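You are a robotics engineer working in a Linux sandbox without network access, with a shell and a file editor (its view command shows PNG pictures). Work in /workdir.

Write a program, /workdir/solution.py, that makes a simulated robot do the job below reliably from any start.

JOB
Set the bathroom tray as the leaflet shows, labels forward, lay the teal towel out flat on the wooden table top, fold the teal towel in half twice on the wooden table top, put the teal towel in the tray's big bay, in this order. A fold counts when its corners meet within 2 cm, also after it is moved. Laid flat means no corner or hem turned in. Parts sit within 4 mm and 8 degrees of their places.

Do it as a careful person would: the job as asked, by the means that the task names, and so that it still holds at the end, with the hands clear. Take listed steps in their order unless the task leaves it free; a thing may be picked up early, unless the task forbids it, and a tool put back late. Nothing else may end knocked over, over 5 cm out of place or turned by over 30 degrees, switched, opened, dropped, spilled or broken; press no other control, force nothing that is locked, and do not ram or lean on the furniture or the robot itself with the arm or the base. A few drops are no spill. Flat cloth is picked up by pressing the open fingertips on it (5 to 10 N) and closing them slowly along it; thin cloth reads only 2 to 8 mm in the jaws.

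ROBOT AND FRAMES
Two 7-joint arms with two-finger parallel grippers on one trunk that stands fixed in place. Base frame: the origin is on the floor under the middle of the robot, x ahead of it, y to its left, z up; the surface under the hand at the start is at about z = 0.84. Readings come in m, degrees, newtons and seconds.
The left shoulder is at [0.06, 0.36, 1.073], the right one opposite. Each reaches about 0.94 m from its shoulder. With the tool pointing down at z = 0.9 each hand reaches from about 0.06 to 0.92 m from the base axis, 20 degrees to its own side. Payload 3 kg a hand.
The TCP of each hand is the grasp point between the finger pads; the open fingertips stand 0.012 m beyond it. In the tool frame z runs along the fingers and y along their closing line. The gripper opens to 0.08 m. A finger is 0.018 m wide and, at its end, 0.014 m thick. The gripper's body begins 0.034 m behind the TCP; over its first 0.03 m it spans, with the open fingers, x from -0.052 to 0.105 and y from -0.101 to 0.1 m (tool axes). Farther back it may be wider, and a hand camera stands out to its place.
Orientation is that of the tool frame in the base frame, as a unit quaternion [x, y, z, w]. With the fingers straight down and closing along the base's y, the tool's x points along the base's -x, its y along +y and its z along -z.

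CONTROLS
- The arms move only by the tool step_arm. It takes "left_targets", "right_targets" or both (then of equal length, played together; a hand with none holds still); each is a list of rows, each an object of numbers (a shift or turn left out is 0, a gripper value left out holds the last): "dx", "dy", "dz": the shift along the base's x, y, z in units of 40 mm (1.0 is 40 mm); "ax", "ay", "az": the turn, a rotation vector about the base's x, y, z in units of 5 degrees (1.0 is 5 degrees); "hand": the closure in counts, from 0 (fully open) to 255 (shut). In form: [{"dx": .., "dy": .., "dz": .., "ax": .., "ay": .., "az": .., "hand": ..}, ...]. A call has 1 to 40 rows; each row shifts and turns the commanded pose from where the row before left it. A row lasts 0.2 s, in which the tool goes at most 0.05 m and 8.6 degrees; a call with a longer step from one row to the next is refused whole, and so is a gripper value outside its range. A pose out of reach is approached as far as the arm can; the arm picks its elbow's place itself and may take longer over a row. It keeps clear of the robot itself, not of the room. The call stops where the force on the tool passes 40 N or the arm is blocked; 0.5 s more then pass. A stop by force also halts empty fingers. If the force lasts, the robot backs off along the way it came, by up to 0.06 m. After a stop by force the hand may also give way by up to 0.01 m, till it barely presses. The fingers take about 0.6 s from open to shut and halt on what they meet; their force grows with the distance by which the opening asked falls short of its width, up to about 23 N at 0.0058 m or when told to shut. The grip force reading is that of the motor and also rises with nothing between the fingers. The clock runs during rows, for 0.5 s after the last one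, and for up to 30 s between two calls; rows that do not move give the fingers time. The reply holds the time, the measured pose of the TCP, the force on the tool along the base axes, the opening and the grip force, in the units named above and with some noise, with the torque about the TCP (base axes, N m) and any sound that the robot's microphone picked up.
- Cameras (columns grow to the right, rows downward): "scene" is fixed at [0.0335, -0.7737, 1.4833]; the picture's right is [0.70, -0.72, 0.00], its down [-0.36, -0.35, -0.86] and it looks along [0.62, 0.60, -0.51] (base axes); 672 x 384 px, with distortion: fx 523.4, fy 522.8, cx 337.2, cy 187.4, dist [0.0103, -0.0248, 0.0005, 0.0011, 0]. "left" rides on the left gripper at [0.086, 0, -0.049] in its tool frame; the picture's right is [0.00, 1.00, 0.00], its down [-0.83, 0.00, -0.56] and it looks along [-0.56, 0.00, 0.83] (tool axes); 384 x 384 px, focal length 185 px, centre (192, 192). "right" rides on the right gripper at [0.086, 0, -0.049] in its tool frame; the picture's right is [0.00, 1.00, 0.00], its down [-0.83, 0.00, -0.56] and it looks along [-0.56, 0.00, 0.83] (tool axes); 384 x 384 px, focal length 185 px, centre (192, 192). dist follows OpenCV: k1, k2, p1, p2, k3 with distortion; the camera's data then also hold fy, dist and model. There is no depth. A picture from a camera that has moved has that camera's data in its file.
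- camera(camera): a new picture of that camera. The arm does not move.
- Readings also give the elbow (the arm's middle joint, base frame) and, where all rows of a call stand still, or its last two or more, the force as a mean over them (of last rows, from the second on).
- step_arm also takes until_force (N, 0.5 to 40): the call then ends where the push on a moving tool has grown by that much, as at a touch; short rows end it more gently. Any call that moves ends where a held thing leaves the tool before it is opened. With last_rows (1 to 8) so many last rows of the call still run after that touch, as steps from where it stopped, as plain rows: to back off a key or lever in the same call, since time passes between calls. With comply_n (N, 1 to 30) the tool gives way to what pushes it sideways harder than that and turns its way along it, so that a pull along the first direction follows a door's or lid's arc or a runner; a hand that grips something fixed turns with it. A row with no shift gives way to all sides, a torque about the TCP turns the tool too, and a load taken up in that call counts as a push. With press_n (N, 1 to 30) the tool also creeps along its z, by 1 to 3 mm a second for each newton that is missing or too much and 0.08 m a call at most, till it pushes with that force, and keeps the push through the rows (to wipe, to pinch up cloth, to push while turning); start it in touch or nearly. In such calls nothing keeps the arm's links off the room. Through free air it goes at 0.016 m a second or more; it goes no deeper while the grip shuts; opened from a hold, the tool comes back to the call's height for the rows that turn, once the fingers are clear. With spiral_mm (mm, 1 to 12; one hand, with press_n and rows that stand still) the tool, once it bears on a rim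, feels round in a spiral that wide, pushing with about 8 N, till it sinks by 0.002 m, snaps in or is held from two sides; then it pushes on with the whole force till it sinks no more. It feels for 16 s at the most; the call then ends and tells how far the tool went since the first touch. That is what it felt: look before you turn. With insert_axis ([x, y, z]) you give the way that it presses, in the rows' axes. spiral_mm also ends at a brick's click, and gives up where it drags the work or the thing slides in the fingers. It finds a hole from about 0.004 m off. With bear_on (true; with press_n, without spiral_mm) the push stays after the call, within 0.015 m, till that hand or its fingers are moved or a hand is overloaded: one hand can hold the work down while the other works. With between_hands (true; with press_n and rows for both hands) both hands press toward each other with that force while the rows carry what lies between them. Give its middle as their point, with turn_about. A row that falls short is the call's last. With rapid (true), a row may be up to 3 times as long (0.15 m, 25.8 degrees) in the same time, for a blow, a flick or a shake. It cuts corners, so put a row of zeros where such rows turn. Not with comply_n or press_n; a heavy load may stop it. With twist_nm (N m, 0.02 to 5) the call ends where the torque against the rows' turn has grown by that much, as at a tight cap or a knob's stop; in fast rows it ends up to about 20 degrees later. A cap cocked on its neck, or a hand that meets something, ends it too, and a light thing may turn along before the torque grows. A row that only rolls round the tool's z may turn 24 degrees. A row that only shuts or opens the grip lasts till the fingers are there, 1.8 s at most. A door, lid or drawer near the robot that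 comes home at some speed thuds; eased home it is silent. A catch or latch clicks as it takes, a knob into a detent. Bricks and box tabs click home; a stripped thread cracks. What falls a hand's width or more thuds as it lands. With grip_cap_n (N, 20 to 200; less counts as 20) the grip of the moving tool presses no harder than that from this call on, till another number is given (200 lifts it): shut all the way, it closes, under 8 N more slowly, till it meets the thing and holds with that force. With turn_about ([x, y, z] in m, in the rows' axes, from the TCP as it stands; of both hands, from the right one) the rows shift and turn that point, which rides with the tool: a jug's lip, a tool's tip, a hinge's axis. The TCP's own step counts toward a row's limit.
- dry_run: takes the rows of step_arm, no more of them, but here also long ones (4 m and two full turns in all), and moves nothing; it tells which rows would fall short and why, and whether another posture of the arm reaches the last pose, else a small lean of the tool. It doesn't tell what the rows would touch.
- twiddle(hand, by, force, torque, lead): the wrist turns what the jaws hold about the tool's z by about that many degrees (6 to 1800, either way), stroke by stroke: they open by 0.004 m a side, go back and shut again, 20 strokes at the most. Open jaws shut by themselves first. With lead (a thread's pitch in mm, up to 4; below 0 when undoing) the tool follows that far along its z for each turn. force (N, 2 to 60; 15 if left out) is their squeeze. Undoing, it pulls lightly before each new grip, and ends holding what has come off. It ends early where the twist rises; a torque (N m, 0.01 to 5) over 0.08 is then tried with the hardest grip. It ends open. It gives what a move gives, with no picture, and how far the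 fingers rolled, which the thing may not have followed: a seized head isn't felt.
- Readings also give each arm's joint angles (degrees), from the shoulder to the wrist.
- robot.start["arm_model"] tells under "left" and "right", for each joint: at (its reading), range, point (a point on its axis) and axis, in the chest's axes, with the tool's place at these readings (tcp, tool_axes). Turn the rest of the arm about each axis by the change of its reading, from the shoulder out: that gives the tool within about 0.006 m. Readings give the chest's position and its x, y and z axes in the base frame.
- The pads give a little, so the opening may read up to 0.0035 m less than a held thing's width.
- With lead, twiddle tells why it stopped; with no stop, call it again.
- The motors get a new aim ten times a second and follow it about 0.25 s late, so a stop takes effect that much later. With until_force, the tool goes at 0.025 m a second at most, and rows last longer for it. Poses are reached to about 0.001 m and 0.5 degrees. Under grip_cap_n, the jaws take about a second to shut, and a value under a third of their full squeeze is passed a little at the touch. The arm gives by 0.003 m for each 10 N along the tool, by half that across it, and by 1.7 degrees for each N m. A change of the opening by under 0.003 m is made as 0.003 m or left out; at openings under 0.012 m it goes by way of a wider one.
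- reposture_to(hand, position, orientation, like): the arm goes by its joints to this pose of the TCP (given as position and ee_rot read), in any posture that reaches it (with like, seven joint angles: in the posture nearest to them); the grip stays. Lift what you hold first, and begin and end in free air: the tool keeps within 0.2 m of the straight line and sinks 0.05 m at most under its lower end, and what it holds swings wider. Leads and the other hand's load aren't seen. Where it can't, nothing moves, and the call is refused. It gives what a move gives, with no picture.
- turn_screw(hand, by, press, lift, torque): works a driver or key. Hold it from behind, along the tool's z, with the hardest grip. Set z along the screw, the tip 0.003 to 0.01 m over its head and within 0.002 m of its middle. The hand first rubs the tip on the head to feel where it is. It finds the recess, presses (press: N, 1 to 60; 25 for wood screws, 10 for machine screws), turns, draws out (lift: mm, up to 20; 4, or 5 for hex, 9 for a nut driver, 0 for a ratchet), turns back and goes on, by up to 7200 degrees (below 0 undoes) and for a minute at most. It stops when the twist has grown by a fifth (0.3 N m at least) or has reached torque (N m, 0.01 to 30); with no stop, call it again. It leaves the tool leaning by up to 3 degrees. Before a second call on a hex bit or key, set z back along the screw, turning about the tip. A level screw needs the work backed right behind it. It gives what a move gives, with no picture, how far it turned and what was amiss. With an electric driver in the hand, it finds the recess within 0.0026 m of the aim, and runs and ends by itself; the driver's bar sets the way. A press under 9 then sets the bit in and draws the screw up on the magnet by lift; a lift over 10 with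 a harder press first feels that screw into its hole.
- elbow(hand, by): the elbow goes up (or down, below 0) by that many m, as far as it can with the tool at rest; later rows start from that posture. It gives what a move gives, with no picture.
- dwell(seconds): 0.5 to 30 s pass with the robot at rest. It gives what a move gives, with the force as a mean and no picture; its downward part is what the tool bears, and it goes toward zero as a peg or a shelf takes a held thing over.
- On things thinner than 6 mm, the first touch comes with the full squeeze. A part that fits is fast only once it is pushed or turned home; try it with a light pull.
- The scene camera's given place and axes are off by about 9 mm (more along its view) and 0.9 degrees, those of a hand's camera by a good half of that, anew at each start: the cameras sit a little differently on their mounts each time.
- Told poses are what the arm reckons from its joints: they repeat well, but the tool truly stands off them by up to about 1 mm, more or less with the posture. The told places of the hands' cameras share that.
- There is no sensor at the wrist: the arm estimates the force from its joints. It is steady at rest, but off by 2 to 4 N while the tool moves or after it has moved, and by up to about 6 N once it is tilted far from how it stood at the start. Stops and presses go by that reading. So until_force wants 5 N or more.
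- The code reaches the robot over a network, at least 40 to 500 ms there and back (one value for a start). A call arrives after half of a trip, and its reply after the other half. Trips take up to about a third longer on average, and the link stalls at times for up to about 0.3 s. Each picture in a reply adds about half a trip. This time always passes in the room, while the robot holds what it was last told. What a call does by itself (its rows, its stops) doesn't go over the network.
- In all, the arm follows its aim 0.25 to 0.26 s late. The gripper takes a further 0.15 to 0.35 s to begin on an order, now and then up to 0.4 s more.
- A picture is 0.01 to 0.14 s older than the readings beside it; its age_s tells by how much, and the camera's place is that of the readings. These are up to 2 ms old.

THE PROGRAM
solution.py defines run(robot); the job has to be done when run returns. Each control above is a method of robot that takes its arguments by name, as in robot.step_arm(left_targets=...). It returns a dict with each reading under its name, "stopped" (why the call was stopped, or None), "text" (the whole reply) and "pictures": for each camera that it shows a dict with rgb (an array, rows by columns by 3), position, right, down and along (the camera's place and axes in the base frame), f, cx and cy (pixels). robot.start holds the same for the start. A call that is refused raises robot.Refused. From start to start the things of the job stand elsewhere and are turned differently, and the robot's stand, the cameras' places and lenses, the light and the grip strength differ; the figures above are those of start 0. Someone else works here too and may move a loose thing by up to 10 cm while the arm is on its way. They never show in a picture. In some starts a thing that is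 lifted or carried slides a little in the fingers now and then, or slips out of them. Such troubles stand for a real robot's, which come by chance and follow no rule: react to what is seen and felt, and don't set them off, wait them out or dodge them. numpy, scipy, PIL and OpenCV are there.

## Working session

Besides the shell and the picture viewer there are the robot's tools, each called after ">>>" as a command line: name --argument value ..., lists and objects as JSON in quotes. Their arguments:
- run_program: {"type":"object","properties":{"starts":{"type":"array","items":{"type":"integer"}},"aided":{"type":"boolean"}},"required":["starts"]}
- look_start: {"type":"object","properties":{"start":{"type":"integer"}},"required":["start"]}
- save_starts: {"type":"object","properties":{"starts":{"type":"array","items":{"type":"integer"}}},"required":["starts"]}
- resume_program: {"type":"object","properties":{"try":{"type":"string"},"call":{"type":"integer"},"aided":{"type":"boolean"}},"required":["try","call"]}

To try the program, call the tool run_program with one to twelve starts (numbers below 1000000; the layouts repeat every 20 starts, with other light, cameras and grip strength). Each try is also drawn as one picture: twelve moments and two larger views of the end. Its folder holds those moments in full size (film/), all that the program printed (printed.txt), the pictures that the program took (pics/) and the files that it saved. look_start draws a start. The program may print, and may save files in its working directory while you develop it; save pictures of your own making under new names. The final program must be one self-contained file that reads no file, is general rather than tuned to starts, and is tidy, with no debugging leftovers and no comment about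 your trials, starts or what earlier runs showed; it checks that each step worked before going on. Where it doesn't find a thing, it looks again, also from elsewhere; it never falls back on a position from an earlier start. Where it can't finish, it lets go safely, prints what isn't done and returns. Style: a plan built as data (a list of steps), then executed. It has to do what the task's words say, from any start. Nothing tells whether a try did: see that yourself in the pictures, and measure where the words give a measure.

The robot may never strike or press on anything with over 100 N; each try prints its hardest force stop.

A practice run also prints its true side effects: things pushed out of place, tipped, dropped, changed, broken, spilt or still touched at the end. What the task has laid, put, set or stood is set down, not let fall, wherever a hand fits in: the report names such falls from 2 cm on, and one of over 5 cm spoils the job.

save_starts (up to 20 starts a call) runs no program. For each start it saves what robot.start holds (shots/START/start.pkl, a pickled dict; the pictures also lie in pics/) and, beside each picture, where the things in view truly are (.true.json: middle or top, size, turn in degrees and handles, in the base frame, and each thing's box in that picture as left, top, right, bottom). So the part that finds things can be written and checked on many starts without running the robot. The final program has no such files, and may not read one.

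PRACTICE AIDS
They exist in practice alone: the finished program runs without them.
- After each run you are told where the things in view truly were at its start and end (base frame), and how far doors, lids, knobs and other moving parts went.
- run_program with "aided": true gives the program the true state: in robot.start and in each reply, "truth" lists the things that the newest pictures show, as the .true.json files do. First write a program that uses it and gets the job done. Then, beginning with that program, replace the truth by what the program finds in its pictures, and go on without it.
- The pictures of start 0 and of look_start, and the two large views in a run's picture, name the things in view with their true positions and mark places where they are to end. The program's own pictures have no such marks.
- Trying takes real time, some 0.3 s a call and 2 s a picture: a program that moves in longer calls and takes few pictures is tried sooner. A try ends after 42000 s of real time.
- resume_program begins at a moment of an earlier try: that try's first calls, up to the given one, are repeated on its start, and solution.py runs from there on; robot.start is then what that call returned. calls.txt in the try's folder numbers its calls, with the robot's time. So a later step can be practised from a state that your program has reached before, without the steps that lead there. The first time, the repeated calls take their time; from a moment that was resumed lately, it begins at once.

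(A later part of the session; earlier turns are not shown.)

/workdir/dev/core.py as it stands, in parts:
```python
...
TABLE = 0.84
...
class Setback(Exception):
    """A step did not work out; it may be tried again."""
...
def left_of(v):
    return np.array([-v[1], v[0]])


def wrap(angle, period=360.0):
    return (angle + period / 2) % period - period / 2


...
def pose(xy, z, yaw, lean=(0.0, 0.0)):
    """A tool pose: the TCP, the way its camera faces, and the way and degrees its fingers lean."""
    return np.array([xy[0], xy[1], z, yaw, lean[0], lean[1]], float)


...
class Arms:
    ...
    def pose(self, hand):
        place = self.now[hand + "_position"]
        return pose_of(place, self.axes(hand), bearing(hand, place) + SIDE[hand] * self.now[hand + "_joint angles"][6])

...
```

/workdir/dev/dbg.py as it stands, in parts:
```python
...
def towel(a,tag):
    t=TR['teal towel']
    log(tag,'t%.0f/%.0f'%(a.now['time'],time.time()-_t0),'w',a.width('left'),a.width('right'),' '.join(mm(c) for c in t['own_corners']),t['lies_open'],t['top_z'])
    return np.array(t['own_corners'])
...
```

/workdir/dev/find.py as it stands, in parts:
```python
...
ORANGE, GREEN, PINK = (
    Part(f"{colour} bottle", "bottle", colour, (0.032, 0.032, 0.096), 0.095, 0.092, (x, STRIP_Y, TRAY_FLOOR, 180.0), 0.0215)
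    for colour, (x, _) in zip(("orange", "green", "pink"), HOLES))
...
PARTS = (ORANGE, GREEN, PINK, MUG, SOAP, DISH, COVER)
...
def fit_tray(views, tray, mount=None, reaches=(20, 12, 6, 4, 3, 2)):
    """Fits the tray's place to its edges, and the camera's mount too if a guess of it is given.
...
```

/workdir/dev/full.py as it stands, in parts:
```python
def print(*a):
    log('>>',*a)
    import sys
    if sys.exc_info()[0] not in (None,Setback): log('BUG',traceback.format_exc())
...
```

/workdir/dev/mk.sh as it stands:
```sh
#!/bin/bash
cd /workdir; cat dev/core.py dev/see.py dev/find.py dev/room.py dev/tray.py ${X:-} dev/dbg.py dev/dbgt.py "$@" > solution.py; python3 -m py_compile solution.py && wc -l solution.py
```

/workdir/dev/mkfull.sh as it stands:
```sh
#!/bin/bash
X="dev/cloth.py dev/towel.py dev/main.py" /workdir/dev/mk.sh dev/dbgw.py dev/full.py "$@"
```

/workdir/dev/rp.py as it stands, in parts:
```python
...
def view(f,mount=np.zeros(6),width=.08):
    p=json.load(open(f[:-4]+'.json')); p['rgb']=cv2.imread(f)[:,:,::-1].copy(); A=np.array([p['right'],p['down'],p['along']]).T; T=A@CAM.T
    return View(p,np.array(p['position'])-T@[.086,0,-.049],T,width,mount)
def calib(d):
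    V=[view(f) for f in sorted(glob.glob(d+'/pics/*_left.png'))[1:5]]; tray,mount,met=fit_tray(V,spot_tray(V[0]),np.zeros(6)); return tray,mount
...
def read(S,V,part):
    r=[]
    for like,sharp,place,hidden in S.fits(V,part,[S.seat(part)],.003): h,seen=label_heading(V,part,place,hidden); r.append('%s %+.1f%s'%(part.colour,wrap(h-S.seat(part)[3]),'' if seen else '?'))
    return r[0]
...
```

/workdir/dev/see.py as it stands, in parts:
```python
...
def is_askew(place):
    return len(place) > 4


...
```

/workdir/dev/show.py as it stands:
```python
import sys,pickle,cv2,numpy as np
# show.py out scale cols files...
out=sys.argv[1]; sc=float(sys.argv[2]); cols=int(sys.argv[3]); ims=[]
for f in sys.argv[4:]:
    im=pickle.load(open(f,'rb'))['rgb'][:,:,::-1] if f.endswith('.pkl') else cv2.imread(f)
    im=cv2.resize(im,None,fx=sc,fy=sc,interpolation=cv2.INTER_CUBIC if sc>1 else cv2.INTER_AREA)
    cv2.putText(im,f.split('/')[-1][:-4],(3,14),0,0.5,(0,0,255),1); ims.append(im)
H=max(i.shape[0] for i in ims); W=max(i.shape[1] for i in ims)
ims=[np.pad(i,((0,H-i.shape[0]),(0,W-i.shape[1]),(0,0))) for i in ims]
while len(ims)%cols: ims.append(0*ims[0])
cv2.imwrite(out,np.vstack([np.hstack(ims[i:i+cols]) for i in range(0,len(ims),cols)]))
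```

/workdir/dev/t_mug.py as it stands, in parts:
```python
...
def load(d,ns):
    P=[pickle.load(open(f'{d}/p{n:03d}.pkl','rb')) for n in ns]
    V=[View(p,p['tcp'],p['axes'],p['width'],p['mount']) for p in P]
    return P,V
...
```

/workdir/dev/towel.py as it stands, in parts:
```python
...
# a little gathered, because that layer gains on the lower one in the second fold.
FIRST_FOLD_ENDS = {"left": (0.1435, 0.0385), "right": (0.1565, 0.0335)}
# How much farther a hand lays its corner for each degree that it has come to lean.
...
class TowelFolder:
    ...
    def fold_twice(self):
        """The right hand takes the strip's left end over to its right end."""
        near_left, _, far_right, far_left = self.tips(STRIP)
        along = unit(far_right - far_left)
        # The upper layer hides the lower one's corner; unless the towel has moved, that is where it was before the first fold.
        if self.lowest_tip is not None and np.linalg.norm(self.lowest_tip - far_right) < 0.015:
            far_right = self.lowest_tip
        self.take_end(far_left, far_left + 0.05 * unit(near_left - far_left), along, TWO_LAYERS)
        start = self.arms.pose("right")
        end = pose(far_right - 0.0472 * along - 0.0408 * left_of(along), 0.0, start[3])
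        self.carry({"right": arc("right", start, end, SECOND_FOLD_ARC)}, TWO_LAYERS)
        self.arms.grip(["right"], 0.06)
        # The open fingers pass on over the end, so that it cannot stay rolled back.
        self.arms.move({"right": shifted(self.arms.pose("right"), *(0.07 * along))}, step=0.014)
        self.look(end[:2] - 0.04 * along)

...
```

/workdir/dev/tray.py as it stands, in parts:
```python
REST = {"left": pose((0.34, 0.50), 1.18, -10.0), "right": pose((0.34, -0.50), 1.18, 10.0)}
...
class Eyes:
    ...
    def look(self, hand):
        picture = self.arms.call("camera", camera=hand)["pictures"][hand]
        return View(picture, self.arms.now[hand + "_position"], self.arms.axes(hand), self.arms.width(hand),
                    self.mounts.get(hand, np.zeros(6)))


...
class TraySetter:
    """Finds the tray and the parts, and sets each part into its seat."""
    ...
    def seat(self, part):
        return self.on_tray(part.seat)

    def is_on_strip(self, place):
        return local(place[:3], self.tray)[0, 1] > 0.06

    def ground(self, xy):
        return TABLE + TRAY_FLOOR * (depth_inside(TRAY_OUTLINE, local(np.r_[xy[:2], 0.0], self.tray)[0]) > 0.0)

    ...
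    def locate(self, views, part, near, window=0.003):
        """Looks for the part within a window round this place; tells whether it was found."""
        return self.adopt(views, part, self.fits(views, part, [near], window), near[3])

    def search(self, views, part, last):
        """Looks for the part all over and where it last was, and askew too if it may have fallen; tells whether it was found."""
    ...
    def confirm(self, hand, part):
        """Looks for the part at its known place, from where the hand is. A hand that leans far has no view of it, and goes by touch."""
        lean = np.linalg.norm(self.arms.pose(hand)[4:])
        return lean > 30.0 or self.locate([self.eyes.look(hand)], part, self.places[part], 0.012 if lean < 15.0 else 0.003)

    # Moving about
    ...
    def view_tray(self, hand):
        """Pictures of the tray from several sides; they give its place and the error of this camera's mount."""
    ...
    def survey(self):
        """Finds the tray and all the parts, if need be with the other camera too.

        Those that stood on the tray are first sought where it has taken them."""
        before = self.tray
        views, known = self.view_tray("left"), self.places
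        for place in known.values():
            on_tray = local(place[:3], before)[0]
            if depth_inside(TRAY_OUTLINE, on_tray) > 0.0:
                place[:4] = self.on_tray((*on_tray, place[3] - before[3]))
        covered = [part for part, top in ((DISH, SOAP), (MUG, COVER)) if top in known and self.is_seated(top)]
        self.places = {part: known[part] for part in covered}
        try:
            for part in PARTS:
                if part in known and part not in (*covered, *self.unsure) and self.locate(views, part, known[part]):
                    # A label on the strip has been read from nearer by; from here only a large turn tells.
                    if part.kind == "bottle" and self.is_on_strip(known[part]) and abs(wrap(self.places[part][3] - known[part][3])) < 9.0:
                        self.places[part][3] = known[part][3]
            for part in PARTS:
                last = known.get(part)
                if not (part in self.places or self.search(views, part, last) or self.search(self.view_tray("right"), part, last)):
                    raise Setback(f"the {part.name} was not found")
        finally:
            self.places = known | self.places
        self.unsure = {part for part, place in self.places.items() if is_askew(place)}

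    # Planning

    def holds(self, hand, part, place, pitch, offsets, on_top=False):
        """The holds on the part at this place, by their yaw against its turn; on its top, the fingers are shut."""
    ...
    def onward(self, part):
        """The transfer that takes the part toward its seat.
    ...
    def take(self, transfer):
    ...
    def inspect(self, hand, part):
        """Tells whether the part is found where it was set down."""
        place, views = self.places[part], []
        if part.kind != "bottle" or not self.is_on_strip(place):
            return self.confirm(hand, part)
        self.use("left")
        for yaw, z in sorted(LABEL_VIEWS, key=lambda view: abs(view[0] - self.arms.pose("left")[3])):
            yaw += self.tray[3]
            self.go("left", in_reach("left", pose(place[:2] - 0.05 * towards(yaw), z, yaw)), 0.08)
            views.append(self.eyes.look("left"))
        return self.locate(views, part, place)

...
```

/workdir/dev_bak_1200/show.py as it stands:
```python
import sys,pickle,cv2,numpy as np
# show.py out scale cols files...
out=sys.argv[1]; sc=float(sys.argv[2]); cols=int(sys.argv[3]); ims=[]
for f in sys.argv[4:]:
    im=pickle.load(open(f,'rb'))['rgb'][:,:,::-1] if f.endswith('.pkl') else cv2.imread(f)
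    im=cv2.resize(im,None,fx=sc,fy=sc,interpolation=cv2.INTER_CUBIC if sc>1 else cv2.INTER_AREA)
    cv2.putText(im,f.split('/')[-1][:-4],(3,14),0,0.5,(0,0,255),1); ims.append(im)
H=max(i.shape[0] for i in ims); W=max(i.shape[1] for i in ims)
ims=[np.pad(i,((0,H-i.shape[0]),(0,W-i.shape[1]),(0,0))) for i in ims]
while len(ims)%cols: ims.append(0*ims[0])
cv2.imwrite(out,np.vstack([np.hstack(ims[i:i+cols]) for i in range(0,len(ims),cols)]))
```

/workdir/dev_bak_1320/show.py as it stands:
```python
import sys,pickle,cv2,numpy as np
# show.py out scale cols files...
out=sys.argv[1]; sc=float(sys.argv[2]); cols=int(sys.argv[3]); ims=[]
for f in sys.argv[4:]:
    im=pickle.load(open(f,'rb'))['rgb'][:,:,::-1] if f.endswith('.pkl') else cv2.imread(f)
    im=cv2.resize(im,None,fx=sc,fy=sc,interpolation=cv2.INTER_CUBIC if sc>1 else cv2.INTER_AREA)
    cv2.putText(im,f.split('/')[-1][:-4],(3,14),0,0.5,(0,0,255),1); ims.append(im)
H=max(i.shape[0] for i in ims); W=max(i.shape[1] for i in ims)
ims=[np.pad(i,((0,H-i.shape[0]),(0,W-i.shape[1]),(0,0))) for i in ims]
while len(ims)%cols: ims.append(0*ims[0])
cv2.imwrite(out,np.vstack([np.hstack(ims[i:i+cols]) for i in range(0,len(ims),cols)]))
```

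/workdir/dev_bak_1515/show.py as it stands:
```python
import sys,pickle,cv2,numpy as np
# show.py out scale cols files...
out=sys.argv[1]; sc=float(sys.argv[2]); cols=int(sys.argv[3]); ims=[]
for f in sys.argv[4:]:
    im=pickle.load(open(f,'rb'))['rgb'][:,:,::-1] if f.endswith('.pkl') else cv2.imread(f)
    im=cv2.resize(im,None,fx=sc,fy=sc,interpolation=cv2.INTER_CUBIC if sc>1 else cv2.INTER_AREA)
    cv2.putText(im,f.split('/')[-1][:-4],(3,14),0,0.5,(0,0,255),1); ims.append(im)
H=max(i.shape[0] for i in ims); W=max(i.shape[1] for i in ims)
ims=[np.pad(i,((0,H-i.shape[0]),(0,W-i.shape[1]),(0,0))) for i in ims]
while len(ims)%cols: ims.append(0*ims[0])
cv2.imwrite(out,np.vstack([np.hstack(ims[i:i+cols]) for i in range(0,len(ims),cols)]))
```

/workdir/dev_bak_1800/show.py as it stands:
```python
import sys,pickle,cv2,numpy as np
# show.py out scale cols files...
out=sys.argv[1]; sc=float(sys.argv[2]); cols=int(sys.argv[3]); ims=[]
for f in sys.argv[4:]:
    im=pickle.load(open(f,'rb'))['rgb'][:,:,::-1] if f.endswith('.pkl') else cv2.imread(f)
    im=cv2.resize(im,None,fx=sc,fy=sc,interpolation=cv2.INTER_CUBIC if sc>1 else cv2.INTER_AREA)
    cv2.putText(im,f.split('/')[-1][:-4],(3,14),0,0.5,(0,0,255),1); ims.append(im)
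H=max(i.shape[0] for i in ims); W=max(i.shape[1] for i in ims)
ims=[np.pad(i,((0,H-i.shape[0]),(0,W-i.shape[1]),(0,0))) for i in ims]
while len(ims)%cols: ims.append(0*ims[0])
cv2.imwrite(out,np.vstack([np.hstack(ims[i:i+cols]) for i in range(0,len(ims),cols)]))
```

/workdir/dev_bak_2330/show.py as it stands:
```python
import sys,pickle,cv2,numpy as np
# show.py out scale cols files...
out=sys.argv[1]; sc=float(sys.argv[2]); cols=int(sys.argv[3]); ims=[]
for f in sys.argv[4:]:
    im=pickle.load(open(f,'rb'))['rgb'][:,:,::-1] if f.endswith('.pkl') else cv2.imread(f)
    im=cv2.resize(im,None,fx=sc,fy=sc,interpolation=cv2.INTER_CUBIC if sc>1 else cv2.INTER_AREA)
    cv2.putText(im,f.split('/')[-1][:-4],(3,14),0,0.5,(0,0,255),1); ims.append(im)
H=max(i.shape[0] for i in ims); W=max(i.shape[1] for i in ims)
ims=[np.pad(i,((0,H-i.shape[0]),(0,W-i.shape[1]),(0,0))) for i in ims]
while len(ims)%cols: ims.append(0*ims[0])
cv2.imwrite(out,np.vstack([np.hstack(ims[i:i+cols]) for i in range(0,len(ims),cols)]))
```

View /workdir/v/a.png

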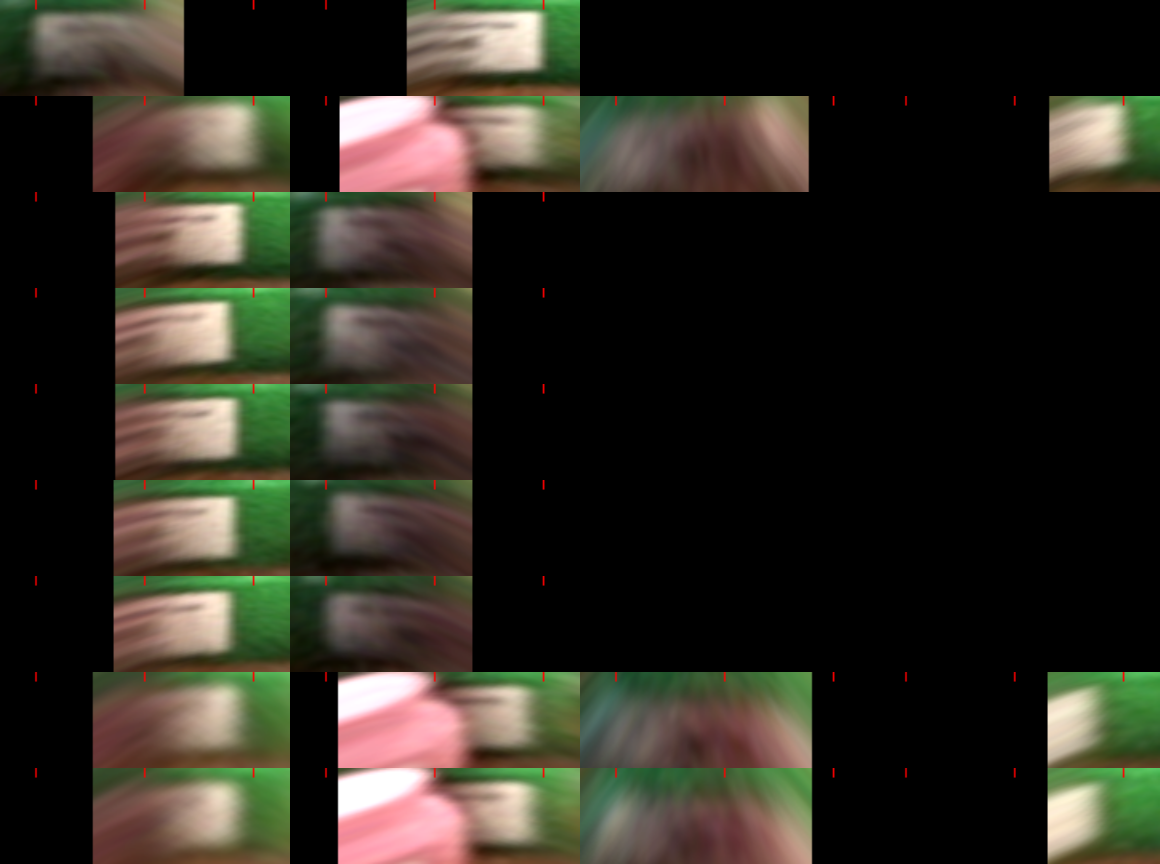

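```bash
cd /workdir; cat > dev/t_rp2.py <<'E'
exec(open('/workdir/dev/rp.py').read())
d='/workdir/runs/066_start2008'; tray,mount=calib(d); print(tray)
for f in sorted(glob.glob(d+'/pics/*_*.png'))[7:60]:
    if 'scene' in f: continue
    v=view(f,mount*('left' in f))
    try: t,_,met=fit_tray([v],tray); print(f[-13:-4],np.round((t-tray)*[1e3,1e3,1e3,1],1)[[0,1,3]],'%.2f'%met,np.round(v.tcp,3))
    except Exception as e: print(f[-13:-4],e)
E
python3 dev/t_rp2.py; awk '{printf "%s:%s:%s ",$1,$2,substr($4,1,1)}' runs/066_start2008/calls.txt | cut -c1-2600
```

```text
[0.45467891 0.05900528 0.84       0.15934612]
015_right [ 0.1 -3.   0.3] 0.99 [0.425 0.009 1.09 ]
018_right [3.4 2.4 0.3] 1.00 [ 0.476 -0.002  1.101]
020_right [ 4.2 -0.4  0.5] 0.99 [0.406 0.109 1.039]
023_right [ 2.4 -0.8 -0.2] 0.33 [ 0.54  -0.047  1.013]
/027_left [-0.3  0.5 -0.4] 0.55 [ 0.54  -0.044  1.012]
/040_left [ 0.  30.1  0.3] 0.15 [0.461 0.112 0.999]
/043_left [-0.2  0.5 -0.1] 0.90 [0.457 0.201 1.079]
/046_left [ 0.1 -0.3 -0. ] 0.87 [0.514 0.065 1.012]
/049_left [ 0.2 -0.3 -0. ] 0.88 [0.514 0.066 1.012]
/061_left [ 0.1  0.6 -0.3] 0.00 [ 0.545 -0.04   1.01 ]
/064_left [-0.9  0.5 -0.6] 0.52 [0.54  0.01  1.012]
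/076_left [-0.6  0.3 -0.2] 0.00 [ 0.546 -0.13   1.004]
/092_left [0.6 0.5 0. ] 0.91 [0.54  0.201 1.079]
/094_left [ 0.1 -0.3 -0.1] 0.93 [0.545 0.113 1.   ]
/097_left [-0.3 -0.  -0.4] 0.85 [ 0.546 -0.043  1.012]
/109_left [-0.1 -0.3 -0. ] 0.91 [0.46  0.112 0.999]
/111_left [-0.1  0.7 -0.1] 0.87 [0.457 0.201 1.079]
/113_left [-0.4 -0.6  0. ] 0.87 [0.464 0.153 0.973]
/125_left [-0.6 -0.  -0.4] 0.86 [0.502 0.113 1.   ]
/127_left [ 0.   0.7 -0. ] 0.85 [0.498 0.201 1.078]
/129_left [-1.2  0.9 -0.3] 0.00 [ 0.548 -0.132  1.007]
/141_left [0.4 0.7 0.1] 0.91 [0.456 0.201 1.079]
/143_left [-0.6 -0.5 -0.4] 0.97 [0.461 0.113 0.999]
/146_left [-0.4 -0.1 -0.3] 0.87 [0.449 0.059 0.997]
/156_left [1.3 0.4 0.1] 0.64 [0.544 0.069 0.996]
159_right [ 4.6 -1.9  0.4] 0.17 [ 0.455 -0.033  0.942]
182_right [4.7 0.6 0.8] 0.82 [0.352 0.158 0.958]
184_right [ 3.7 -1.   0.3] 0.70 [0.368 0.046 0.944]
/237_left [-17.5  22.2  -8. ] 0.73 [0.456 0.01  1.169]
/239_left [-17.4  22.4  -7.9] 0.84 [0.399 0.089 1.079]
/242_left [-15.7  23.1  -7.3] 0.71 [0.443 0.112 1.1  ]
/244_left [-16.8  22.8  -8. ] 0.58 [0.46  0.019 1.099]
249_right [-12.2  22.2  -6.7] 0.78 [0.369 0.039 0.944]
258_right [-34.7 -17.3 -29.2] 0.07 [0.349 0.193 0.969]
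260_right [-29.7  10.8  -8.4] 0.31 [0.529 0.079 0.996]
270_right [-80.2  49.8  -2.5] 0.06 [0.423 0.182 0.995]
272_right [-49.5  81.8  -0.3] 0.00 [ 0.33  -0.002  0.949]
280_right [-13.5  25.1  -7.4] 0.12 [0.329 0.028 0.947]
282_right [0. 0. 0.] 0.00 [0.33  0.027 0.937]
298_right [-14.1  26.1  -7.9] 0.48 [0.423 0.183 1.004]
/301_left [-16.8  24.4  -8.2] 0.12 [0.438 0.031 1.169]
/303_left [-17.6  23.5  -8. ] 0.37 [0.4   0.088 1.079]
/305_left [-16.6  24.5  -8.1] 0.23 [0.443 0.112 1.098]
/307_left [-17.   23.7  -7.9] 0.45 [0.46  0.019 1.1  ]
311_right [-18.1  20.2  -7.6] 0.00 [ 0.542 -0.326  1.159]
/315_left [0. 0. 0.] 0.00 [ 0.322 -0.317  0.916]
316_right [217.2 -23.4 130.5] 0.00 [ 0.457 -0.476  0.918]
326_right [-16.1  20.6  -7.6] 0.25 [ 0.544 -0.225  1.049]
328_right [34606.2 -1208.6   -69.7] 0.00 [ 0.51  -0.143  0.915]
342_right [-17.9  20.2  -7.5] 0.00 [ 0.543 -0.326  1.16 ]
344_right [-20.8  23.9  -7.5] 0.00 [ 0.573 -0.326  1.159]
/346_left [0. 0. 0.] 0.00 [ 0.318 -0.173  0.915]
347_right [-46.7 131.9   4.5] 0.00 [ 0.315 -0.479  0.917]
1:1.4:s 2:2.8:s 3:3.1:c 4:5.1:s 5:5.4:c 6:7.6:s 7:7.9:c 8:10.1:s 9:10.4:c 10:26.8:s 11:29.2:s 12:29.5:c 13:31.9:s 14:32.2:c 15:34.1:s 16:34.4:c 17:36.9:s 18:37.2:c 19:40.5:s 20:43.3:s 21:43.6:c 22:46.0:s 23:48.2:s 24:50.0:s 25:54.6:s 26:55.8:s 27:58.9:s 28:60.9:s 29:62.5:s 30:64.1:s 31:64.4:c 32:67.0:s 33:67.3:c 34:73.9:s 35:74.2:c 36:80.0:s 37:80.3:c 38:86.4:s 39:88.8:s 40:90.2:s 41:95.6:s 42:96.8:s 43:98.4:s 44:100.8:s 45:102.4:s 46:102.7:c 47:108.8:s 48:109.1:c 49:115.0:s 50:117.4:s 51:119.0:s 52:123.1:s 53:124.3:s 54:125.9:s 55:128.3:s 56:129.9:s 57:130.2:c 58:135.2:s 59:138.2:s 60:140.8:s 61:143.0:s 62:144.6:s 63:146.6:s 64:147.8:s 65:150.6:s 66:152.6:s 67:154.0:s 68:157.2:s 69:159.4:s 70:159.7:c 71:162.9:s 72:163.2:c 73:165.8:s 74:166.1:c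 75:168.3:s 76:170.5:s 77:172.1:s 78:175.3:s 79:176.6:s 80:179.7:s 81:181.7:s 82:183.3:s 83:184.7:s 84:185.0:c 85:187.6:s 86:187.9:c 87:191.5:s 88:191.8:c 89:194.9:s 90:197.3:s 91:198.9:s 92:200.7:s 93:201.9:s 94:205.0:s 95:207.0:s 96:208.4:s 97:210.0:s 98:210.3:c 99:212.9:s 100:213.2:c 101:216.5:s 102:216.8:c 103:219.1:s 104:221.5:s 105:223.0:s 106:227.1:s 107:228.2:s 108:231.2:s 109:233.2:s 110:234.8:s 111:236.4:s 112:236.7:c 113:239.3:s 114:239.6:c 115:244.9:s 116:245.2:c 117:248.8:s 118:251.2:s 119:253.5:s 120:255.9:s 121:257.1:s 122:259.3:s 123:261.1:s 124:262.7:s 125:263.0:c 126:265.9:s 127:268.3:s 128:268.6:c 129:271.3:s 130:273.5:s 131:275.8:s 132:281.6:s 133:282.8:s 134:284.7:s 135:285.9:s 136:287.6:s 137:288.8:s 138:290.1:s 139:291.3:s 140:293.0:s 141:294.8:s 142:296.4:s 143:298.6:s 144:299.9:s 145:302.0:s 146:303.4:s 147:305.0:s 148:305.3:c 149:307.8:s 150:308.1:c 151:310.5:s 152:312.9:s 153:314.5:s 154:317.2:s 155:318.4:s 156:319.6:s 157:321.0:s 158:323.0:s 159:324.4:s 160:326.3:s 161:327.7:s 162:329.7:s 163:331.1:s 164:333.0:s 165:334.4:s 166:336.3:s 167:337.7:s 168:339.6:s 169:341.0:s 170:343.1:s 171:344.6:s 172:346.8:s 173:348.2:s 174:350.1:s 175:351.5:s 176:353.4:s 177:354.8:s 178:356.7:s 179:358.1:s 180:360.0:s 181:361.4:s 182:363.6:s 183:365.0:s 184:366.9:s 185:368.3:s 186:370.4:s 187:371.8:s 188:373.9:s 189:375.3:s 190:377.2:s 191:378.6:s 192:380.5:s 193:387.1:s 194:388.5:s 195:389.9:s 196:391.7:s 197:394.3:s 198:397.7:s 199:398.0:c 200:400.3:s 201:400.6:c 202:402.9:s 203:403.2:c 204:405.4:s 205:405.7:c 206:414.9:s 207:421.6:r 208:424.2:s 209:424.5:c 210:426.2:s 211:428.6:s 212:430.0:s 213:433.2:s 214:434.4:s 215:436.6:s 216:438.2:s 217:439.8:s 218:440.1:c 219:442.4:s 220:442.7:c 221:444.6:s 222:446.8:s 223:448.9:s 224:452.6:s 225:453.8:s 226:456.5:s 227:458.8:s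 228:460.4:s 229:460.6:c 230:464.0:
```

```bash
cd /workdir; python3 dev/show.py v/a.png 1.15 3 runs/066_start2008/pics/{159_right,182_right,184_right,237_left,239_left,249_right}.png; ls runs/066_start2008/film
```

```text
00_0s.png
01_32s.png
02_67s.png
03_96s.png
04_123s.png
05_157s.png
06_219s.png
07_273s.png
08_341s.png
09_424s.png
10_585s.png
11_679s.png
```

View /workdir/v/a.png

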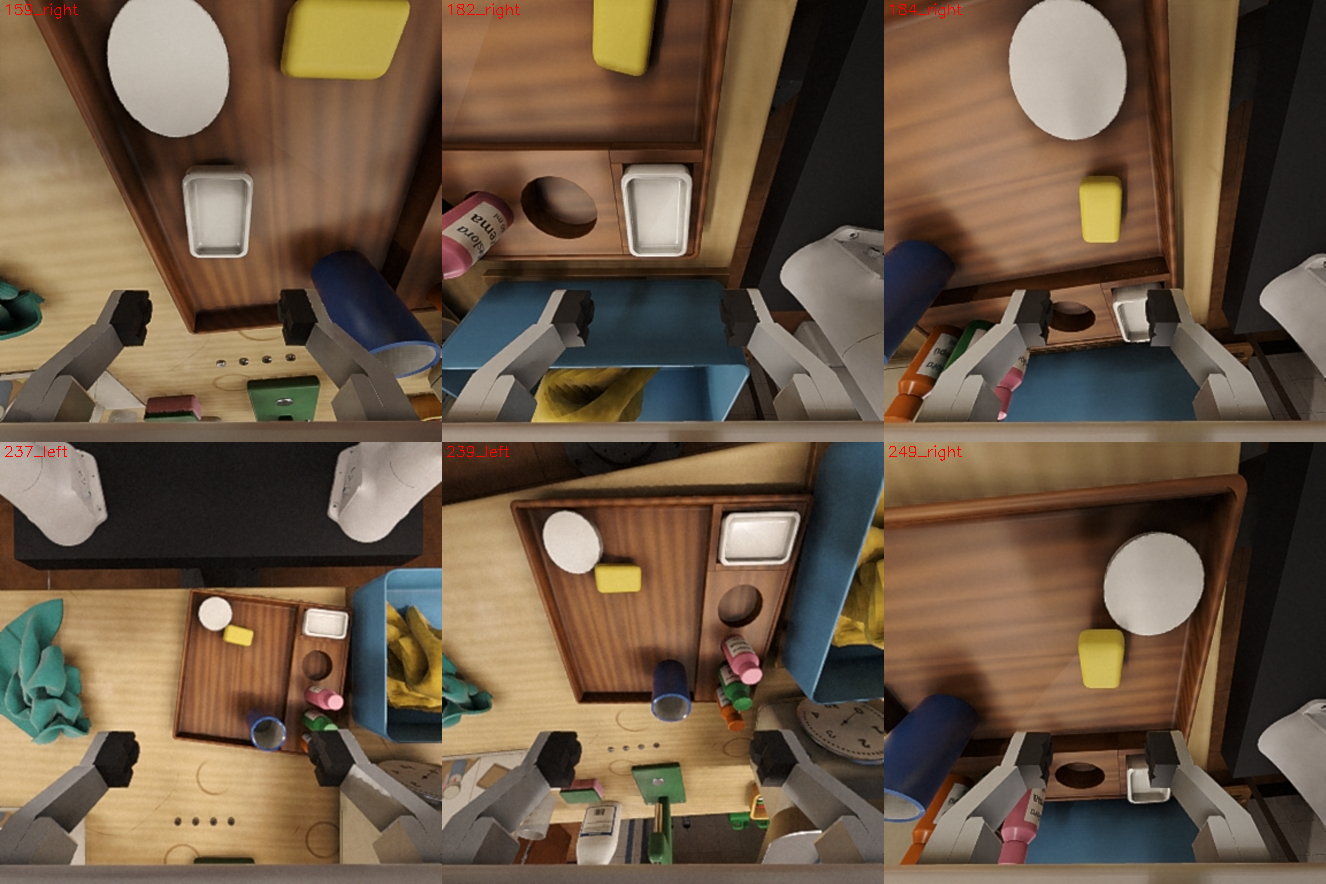

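```bash
cd /workdir; python3 - <<'E'
s=open('dev/tray.py').read()
def rep(a,b):
    global s
    assert s.count(a)==1,a
    s=s.replace(a,b)
rep('''    def ground(self, xy):''','''    def is_racked(self, part):
        """Whether the part is a bottle that stands in a hole. Only a close look from both sides reads its label well there."""
        return part.kind == "bottle" and not is_askew(self.places[part]) and self.is_on_strip(self.places[part])

    def ground(self, xy):''')
rep('''        lean = np.linalg.norm(self.arms.pose(hand)[4:])
        return lean > 30.0 or self.locate([self.eyes.look(hand)], part, self.places[part], 0.012 if lean < 15.0 else 0.003)
''','''        lean, known = np.linalg.norm(self.arms.pose(hand)[4:]), self.places[part]
        found = lean > 30.0 or self.locate([self.eyes.look(hand)], part, known, 0.012 if lean < 15.0 else 0.003)
        if self.is_racked(part):
            self.places[part][3] = known[3]
        return found
''')
rep('''        self.places = {part: known[part] for part in covered}
        try:
            for part in PARTS:
                if part in known and part not in (*covered, *self.unsure) and self.locate(views, part, known[part]):
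                    # A label on the strip has been read from nearer by; from here only a large turn tells.
                    if part.kind == "bottle" and self.is_on_strip(known[part]) and abs(wrap(self.places[part][3] - known[part][3])) < 9.0:
                        self.places[part][3] = known[part][3]
            for part in PARTS:
                last = known.get(part)
                if not (part in self.places or self.search(views, part, last) or self.search(self.view_tray("right"), part, last)):
                    raise Setback(f"the {part.name} was not found")
        finally:
            self.places = known | self.places
        self.unsure = {part for part, place in self.places.items() if is_askew(place)}
''','''        self.places = {part: known[part] for part in covered}
        try:
            for part in PARTS:
                if part in known and part not in (*covered, *self.unsure) and self.locate(views, part, known[part]) and self.is_racked(part):
                    if abs(wrap(self.places[part][3] - known[part][3])) > 6.0:
                        self.unsure.add(part)
                    self.places[part][3] = known[part][3]
            for part in [part for part in PARTS if part not in self.places]:
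                self.unsure.add(part)
                if not (self.search(views, part, known.get(part)) or self.search(self.view_tray("right"), part, known.get(part))):
                    raise Setback(f"the {part.name} was not found")
        finally:
            self.places = known | self.places
        for part in PARTS:
            if part in self.unsure and self.is_racked(part):
                self.inspect("left", part)
        self.unsure = {part for part, place in self.places.items() if is_askew(place)}
''')
rep('''        if part.kind != "bottle" or not self.is_on_strip(place):
            return self.confirm(hand, part)
''','''        if not self.is_racked(part):
            return self.confirm(hand, part)
''')
open('dev/tray.py','w').write(s)
s=open('dev/towel.py').read()
rep('"left": (0.1435, 0.0385)','"left": (0.1405, 0.0375)')
rep('far_right - 0.0472 * along - 0.0408 * left_of(along)','far_right - 0.0457 * along - 0.0433 * left_of(along)')
open('dev/towel.py','w').write(s)
E
grep -n "def offsets" -A8 dev/find.py; cat dev/t_plan.py | head -40; grep -n "def reachable" -A12 dev/room.py; grep -n "KEEP_OUT =" -B3 -A12 dev/room.py
```

```text
52:    def offsets(self, step):
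53-        """The yaws against its turn at which the fingers can close on it."""
54-        return range(0, 360, 180 if self.kind == "bar" else step)
55-
56-    def solids(self, place, lowest=0.0):
57-        levels = [((self.outline, lowest), (self.outline, self.height))]
58-        if self.kind == "bottle":
59-            levels = [((self.outline, lowest), (self.outline, 0.071), (CAP, 0.077)), ((CAP, 0.077), (CAP, self.face))]
60-        return [placed(solid(*level), place) for level in levels]
import os,sys,json,time; os.makedirs('/tmp/m_start0',exist_ok=True); os.chdir('/tmp/m_start0')
exec(open('/workdir/solution.py').read()); import builtins; print=builtins.print
def one(L):
    TR.clear()
    for c in ['scene','right','left']:
        for t in json.load(open(f'/workdir/shots/{L}/pics/000_{c}.true.json'))['things']: TR[t['name']]=t
    T=TraySetter(type('A',(),dict(pose=staticmethod(lambda h:REST[h]))),None); T.tray=T.first_tray=np.r_[np.array(TR['wooden table top']['top'][:2])+[-0.24,0.41] if 'wooden table top' in TR else np.array(TR['teal towel']['centre'][:2])+[-.006,.397],TABLE,0]; T.places={p:tplace(p) for p in PARTS}; T.busy='left'; o='%d '%L; t0=time.time()
    try:
      for part in (ORANGE,GREEN,PINK,DISH,SOAP,MUG,COVER):
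        for i in range(8):
            if T.is_seated(part): break
            t=T.next_transfer(part); T.busy=t.hand; p=t.part
            w=[t.put.pose] if t.slides else T.way(t,t.take.pose,t.put.pose); T.places[p]=t.goal
            o+='|%s%s%s %.0f>%.0f/%.0f c%.1f h%s'%(t.hand[0],p.name[:2]+p.name[-1],'' if T.is_on_strip(t.goal) else '~' if t.slides else '*',t.take.pose[3],t.put.pose[3],np.linalg.norm(t.take.pose[4:]),t.cost,'NONE' if w is None else '%.0f'%((max(q[2] for q in w)-p.grip-TABLE)*1e3))
    except Setback as e: o+=' !!'+str(e)
    return o+' %.1fs'%(time.time()-t0)
import multiprocessing as mp
for o in mp.Pool(2).map(one,[int(a) for a in sys.argv[1:]] or range(20)): print(o)
52:def reachable(hand, p):
53-    if not WRIST_NEAR <= wrist_distance(hand, p) <= WRIST_REACH + 0.003:
54-        return False
55-    bend, turn = wrist_angles(hand, p)
56-    return bend >= 12.0 and -200.0 <= turn <= 116.0
57-
58-
59-def leg_is_free(hand, a, b, points, blocks, margin):
60-    stops = math.ceil(np.linalg.norm((b - a)[:3]) / 0.015 + np.linalg.norm((b - a)[3:]) / 9.0)
61-    return all(wrist_distance(hand, p) <= WRIST_REACH + 0.008 and pose_clearance(p, points, blocks) >= margin
62-               for p in np.linspace(a, b, stops + 1)[1:])
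63-
64-
101-TRAY_BLOCKS = (((-0.136, 0.0, 0.0), (0.008, 0.30, TRAY_RIM)), ((0.136, 0.0, 0.0), (0.008, 0.30, TRAY_RIM)),
102-               ((0.0, -0.146, 0.0), (0.28, 0.008, TRAY_RIM)), ((0.0, 0.101, 0.0), (0.28, 0.098, TRAY_RIM)))
103-# What the hands keep out of beside the tray: the scale's pan, its body, the tub and the laundry in it.
104:KEEP_OUT = (((0.264, 0.269, 0.206), (0.324, 0.334, 0.02), 0.0), ((0.264, 0.269, 0.19), (0.29, 0.30, 0.02), 0.0),
105-            ((0.261, 0.27, 0.0), (0.24, 0.21, 0.16), 0.01),
106-            ((-0.046, 0.301, 0.0), (0.27, 0.22, 0.098), 0.01), ((-0.04, 0.31, 0.0), (0.2, 0.16, 0.14), 0.05))
```

```bash
cd /workdir; cat > dev/t_turn.py <<'E'
import sys,json,time
for f in 'core see find room tray'.split(): exec(open(f'/workdir/dev/{f}.py').read())
def one(L):
    TR={}
    for c in ['scene','right','left']:
        for t in json.load(open(f'/workdir/shots/{L}/pics/000_{c}.true.json'))['things']: TR[t['name']]=t
    T=TraySetter(type('A',(),dict(pose=staticmethod(lambda h:REST[h]))),None); T.tray=T.first_tray=np.r_[np.array(TR['teal towel']['centre'][:2])+[-.006,.397],TABLE,0]; o='%2d %s'%(L,np.round(T.tray[:2],2))
    for part in (ORANGE,GREEN,PINK):
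        o+=' |'
        for e in (-16,-12,-9,-6,6,9,12,16):
            T.places={p:T.seat(p) for p in PARTS}; T.places[part][3]+=e
            try: t=T.onward(part); o+=' %s%02.0f'%(t.hand[0],np.linalg.norm(t.take.pose[4:]))
            except Exception: o+=' ---'
    return o
import multiprocessing as mp
for o in mp.Pool(2).map(one,[0,2,3,5,7,10,14,16]): print(o)
E
time python3 dev/t_turn.py
```

```text
 0 [0.56 0.11] | --- --- --- --- --- --- --- --- | --- --- l25 l25 l25 l25 --- --- | l00 l00 l00 l00 l00 l00 l00 l00
 2 [0.46 0.01] | --- --- --- --- --- --- --- --- | --- --- l25 l25 l25 l25 --- --- | l00 l00 l00 l00 l00 l00 l00 l00
 3 [0.5  0.01] | --- --- --- --- --- --- --- --- | --- --- l25 l25 l25 l25 --- --- | l00 l00 l00 l00 l00 l00 l00 l00
 5 [0.5  0.06] | --- --- --- --- --- --- --- --- | --- --- l25 l25 l25 l25 --- --- | l00 l00 l00 l00 l00 l00 l00 l00
 7 [ 0.56 -0.04] | --- --- --- --- --- --- --- --- | --- --- l25 l25 l25 l25 --- --- | l00 l00 l00 l00 l00 l00 l00 l00
10 [0.5  0.16] | --- --- --- --- --- --- --- --- | --- --- l25 l25 l25 l25 --- --- | l00 l00 l00 l00 l00 l00 l00 l00
14 [0.46 0.11] | --- --- --- --- --- --- --- --- | --- --- l25 l25 l25 l25 --- --- | l00 l00 l00 l00 l00 l00 l00 l00
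16 [ 0.46 -0.04] | --- --- --- --- --- --- --- --- | --- --- l25 l25 l25 l25 --- --- | l00 l00 l00 l00 l00 l00 l00 l00
real	1m6.186s
user	2m8.652s
sys	0m0.206s
```

```bash
cd /workdir; ls; ls dev | head -100; cat dev/mkfinal.sh dev/mkfull.sh; wc -l dev/{core,see,find,room,tray,cloth,towel,main}.py
```

```text
__pycache__
dev
dev_bak_0430
dev_bak_1200
dev_bak_1320
dev_bak_1515
dev_bak_1800
dev_bak_2330
pics
runs
shots
solution.py
start0
v
cloth.py
core.py
crop.py
dbg.py
dbgt.py
dbgw.py
e1.py
e10.py
e11.py
e12.py
e13.py
e14.py
e15.py
e16.py
e17.py
e18.py
e19.py
e2.py
e20.py
e21.py
e22.py
e23.py
e24.py
e25.py
e26.py
e27.py
e28.py
e29.py
e3.py
e30.py
e31.py
e32.py
e33.py
e34.py
e4.py
e5.py
e6.py
e7.py
e8.py
e9.py
final_066.py
find.py
fit_held.py
full.py
last.sh
lg.sh
lib0.py
main.py
mk.sh
mkfinal.sh
mkfull.sh
mock.py
mocktray.py
multi.sh
pv.py
rect.py
room.py
rp.py
see.py
show.py
st.py
st1.py
st2.py
st3.py
t_askew.py
t_c1.py
t_cornerA.py
t_dish.py
t_e2.py
t_expo.py
t_f1.py
t_flat.py
t_heap.py
t_held.py
t_home.py
t_label.py
t_label2.py
t_light.py
t_like.py
t_loc.py
t_mug.py
t_ov.py
t_pairs.py
t_plan.py
t_rec.py
t_rp.py
t_rp2.py
t_soap.py
t_strip.py
t_surv.py
t_survey.py
t_tip.py
t_turn.py
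tl.sh
towel.py
tq.sh
tray.py
ts.sh
tv.py
tv2.py
#!/bin/bash
cd /workdir; cat dev/{core,see,find,room,tray,cloth,towel,main}.py > solution.py; python3 -m py_compile solution.py && wc -l solution.py
#!/bin/bash
X="dev/cloth.py dev/towel.py dev/main.py" /workdir/dev/mk.sh dev/dbgw.py dev/full.py "$@"
   219 dev/core.py
   151 dev/see.py
   383 dev/find.py
   106 dev/room.py
   577 dev/tray.py
   136 dev/cloth.py
   520 dev/towel.py
    65 dev/main.py
  2157 total
```

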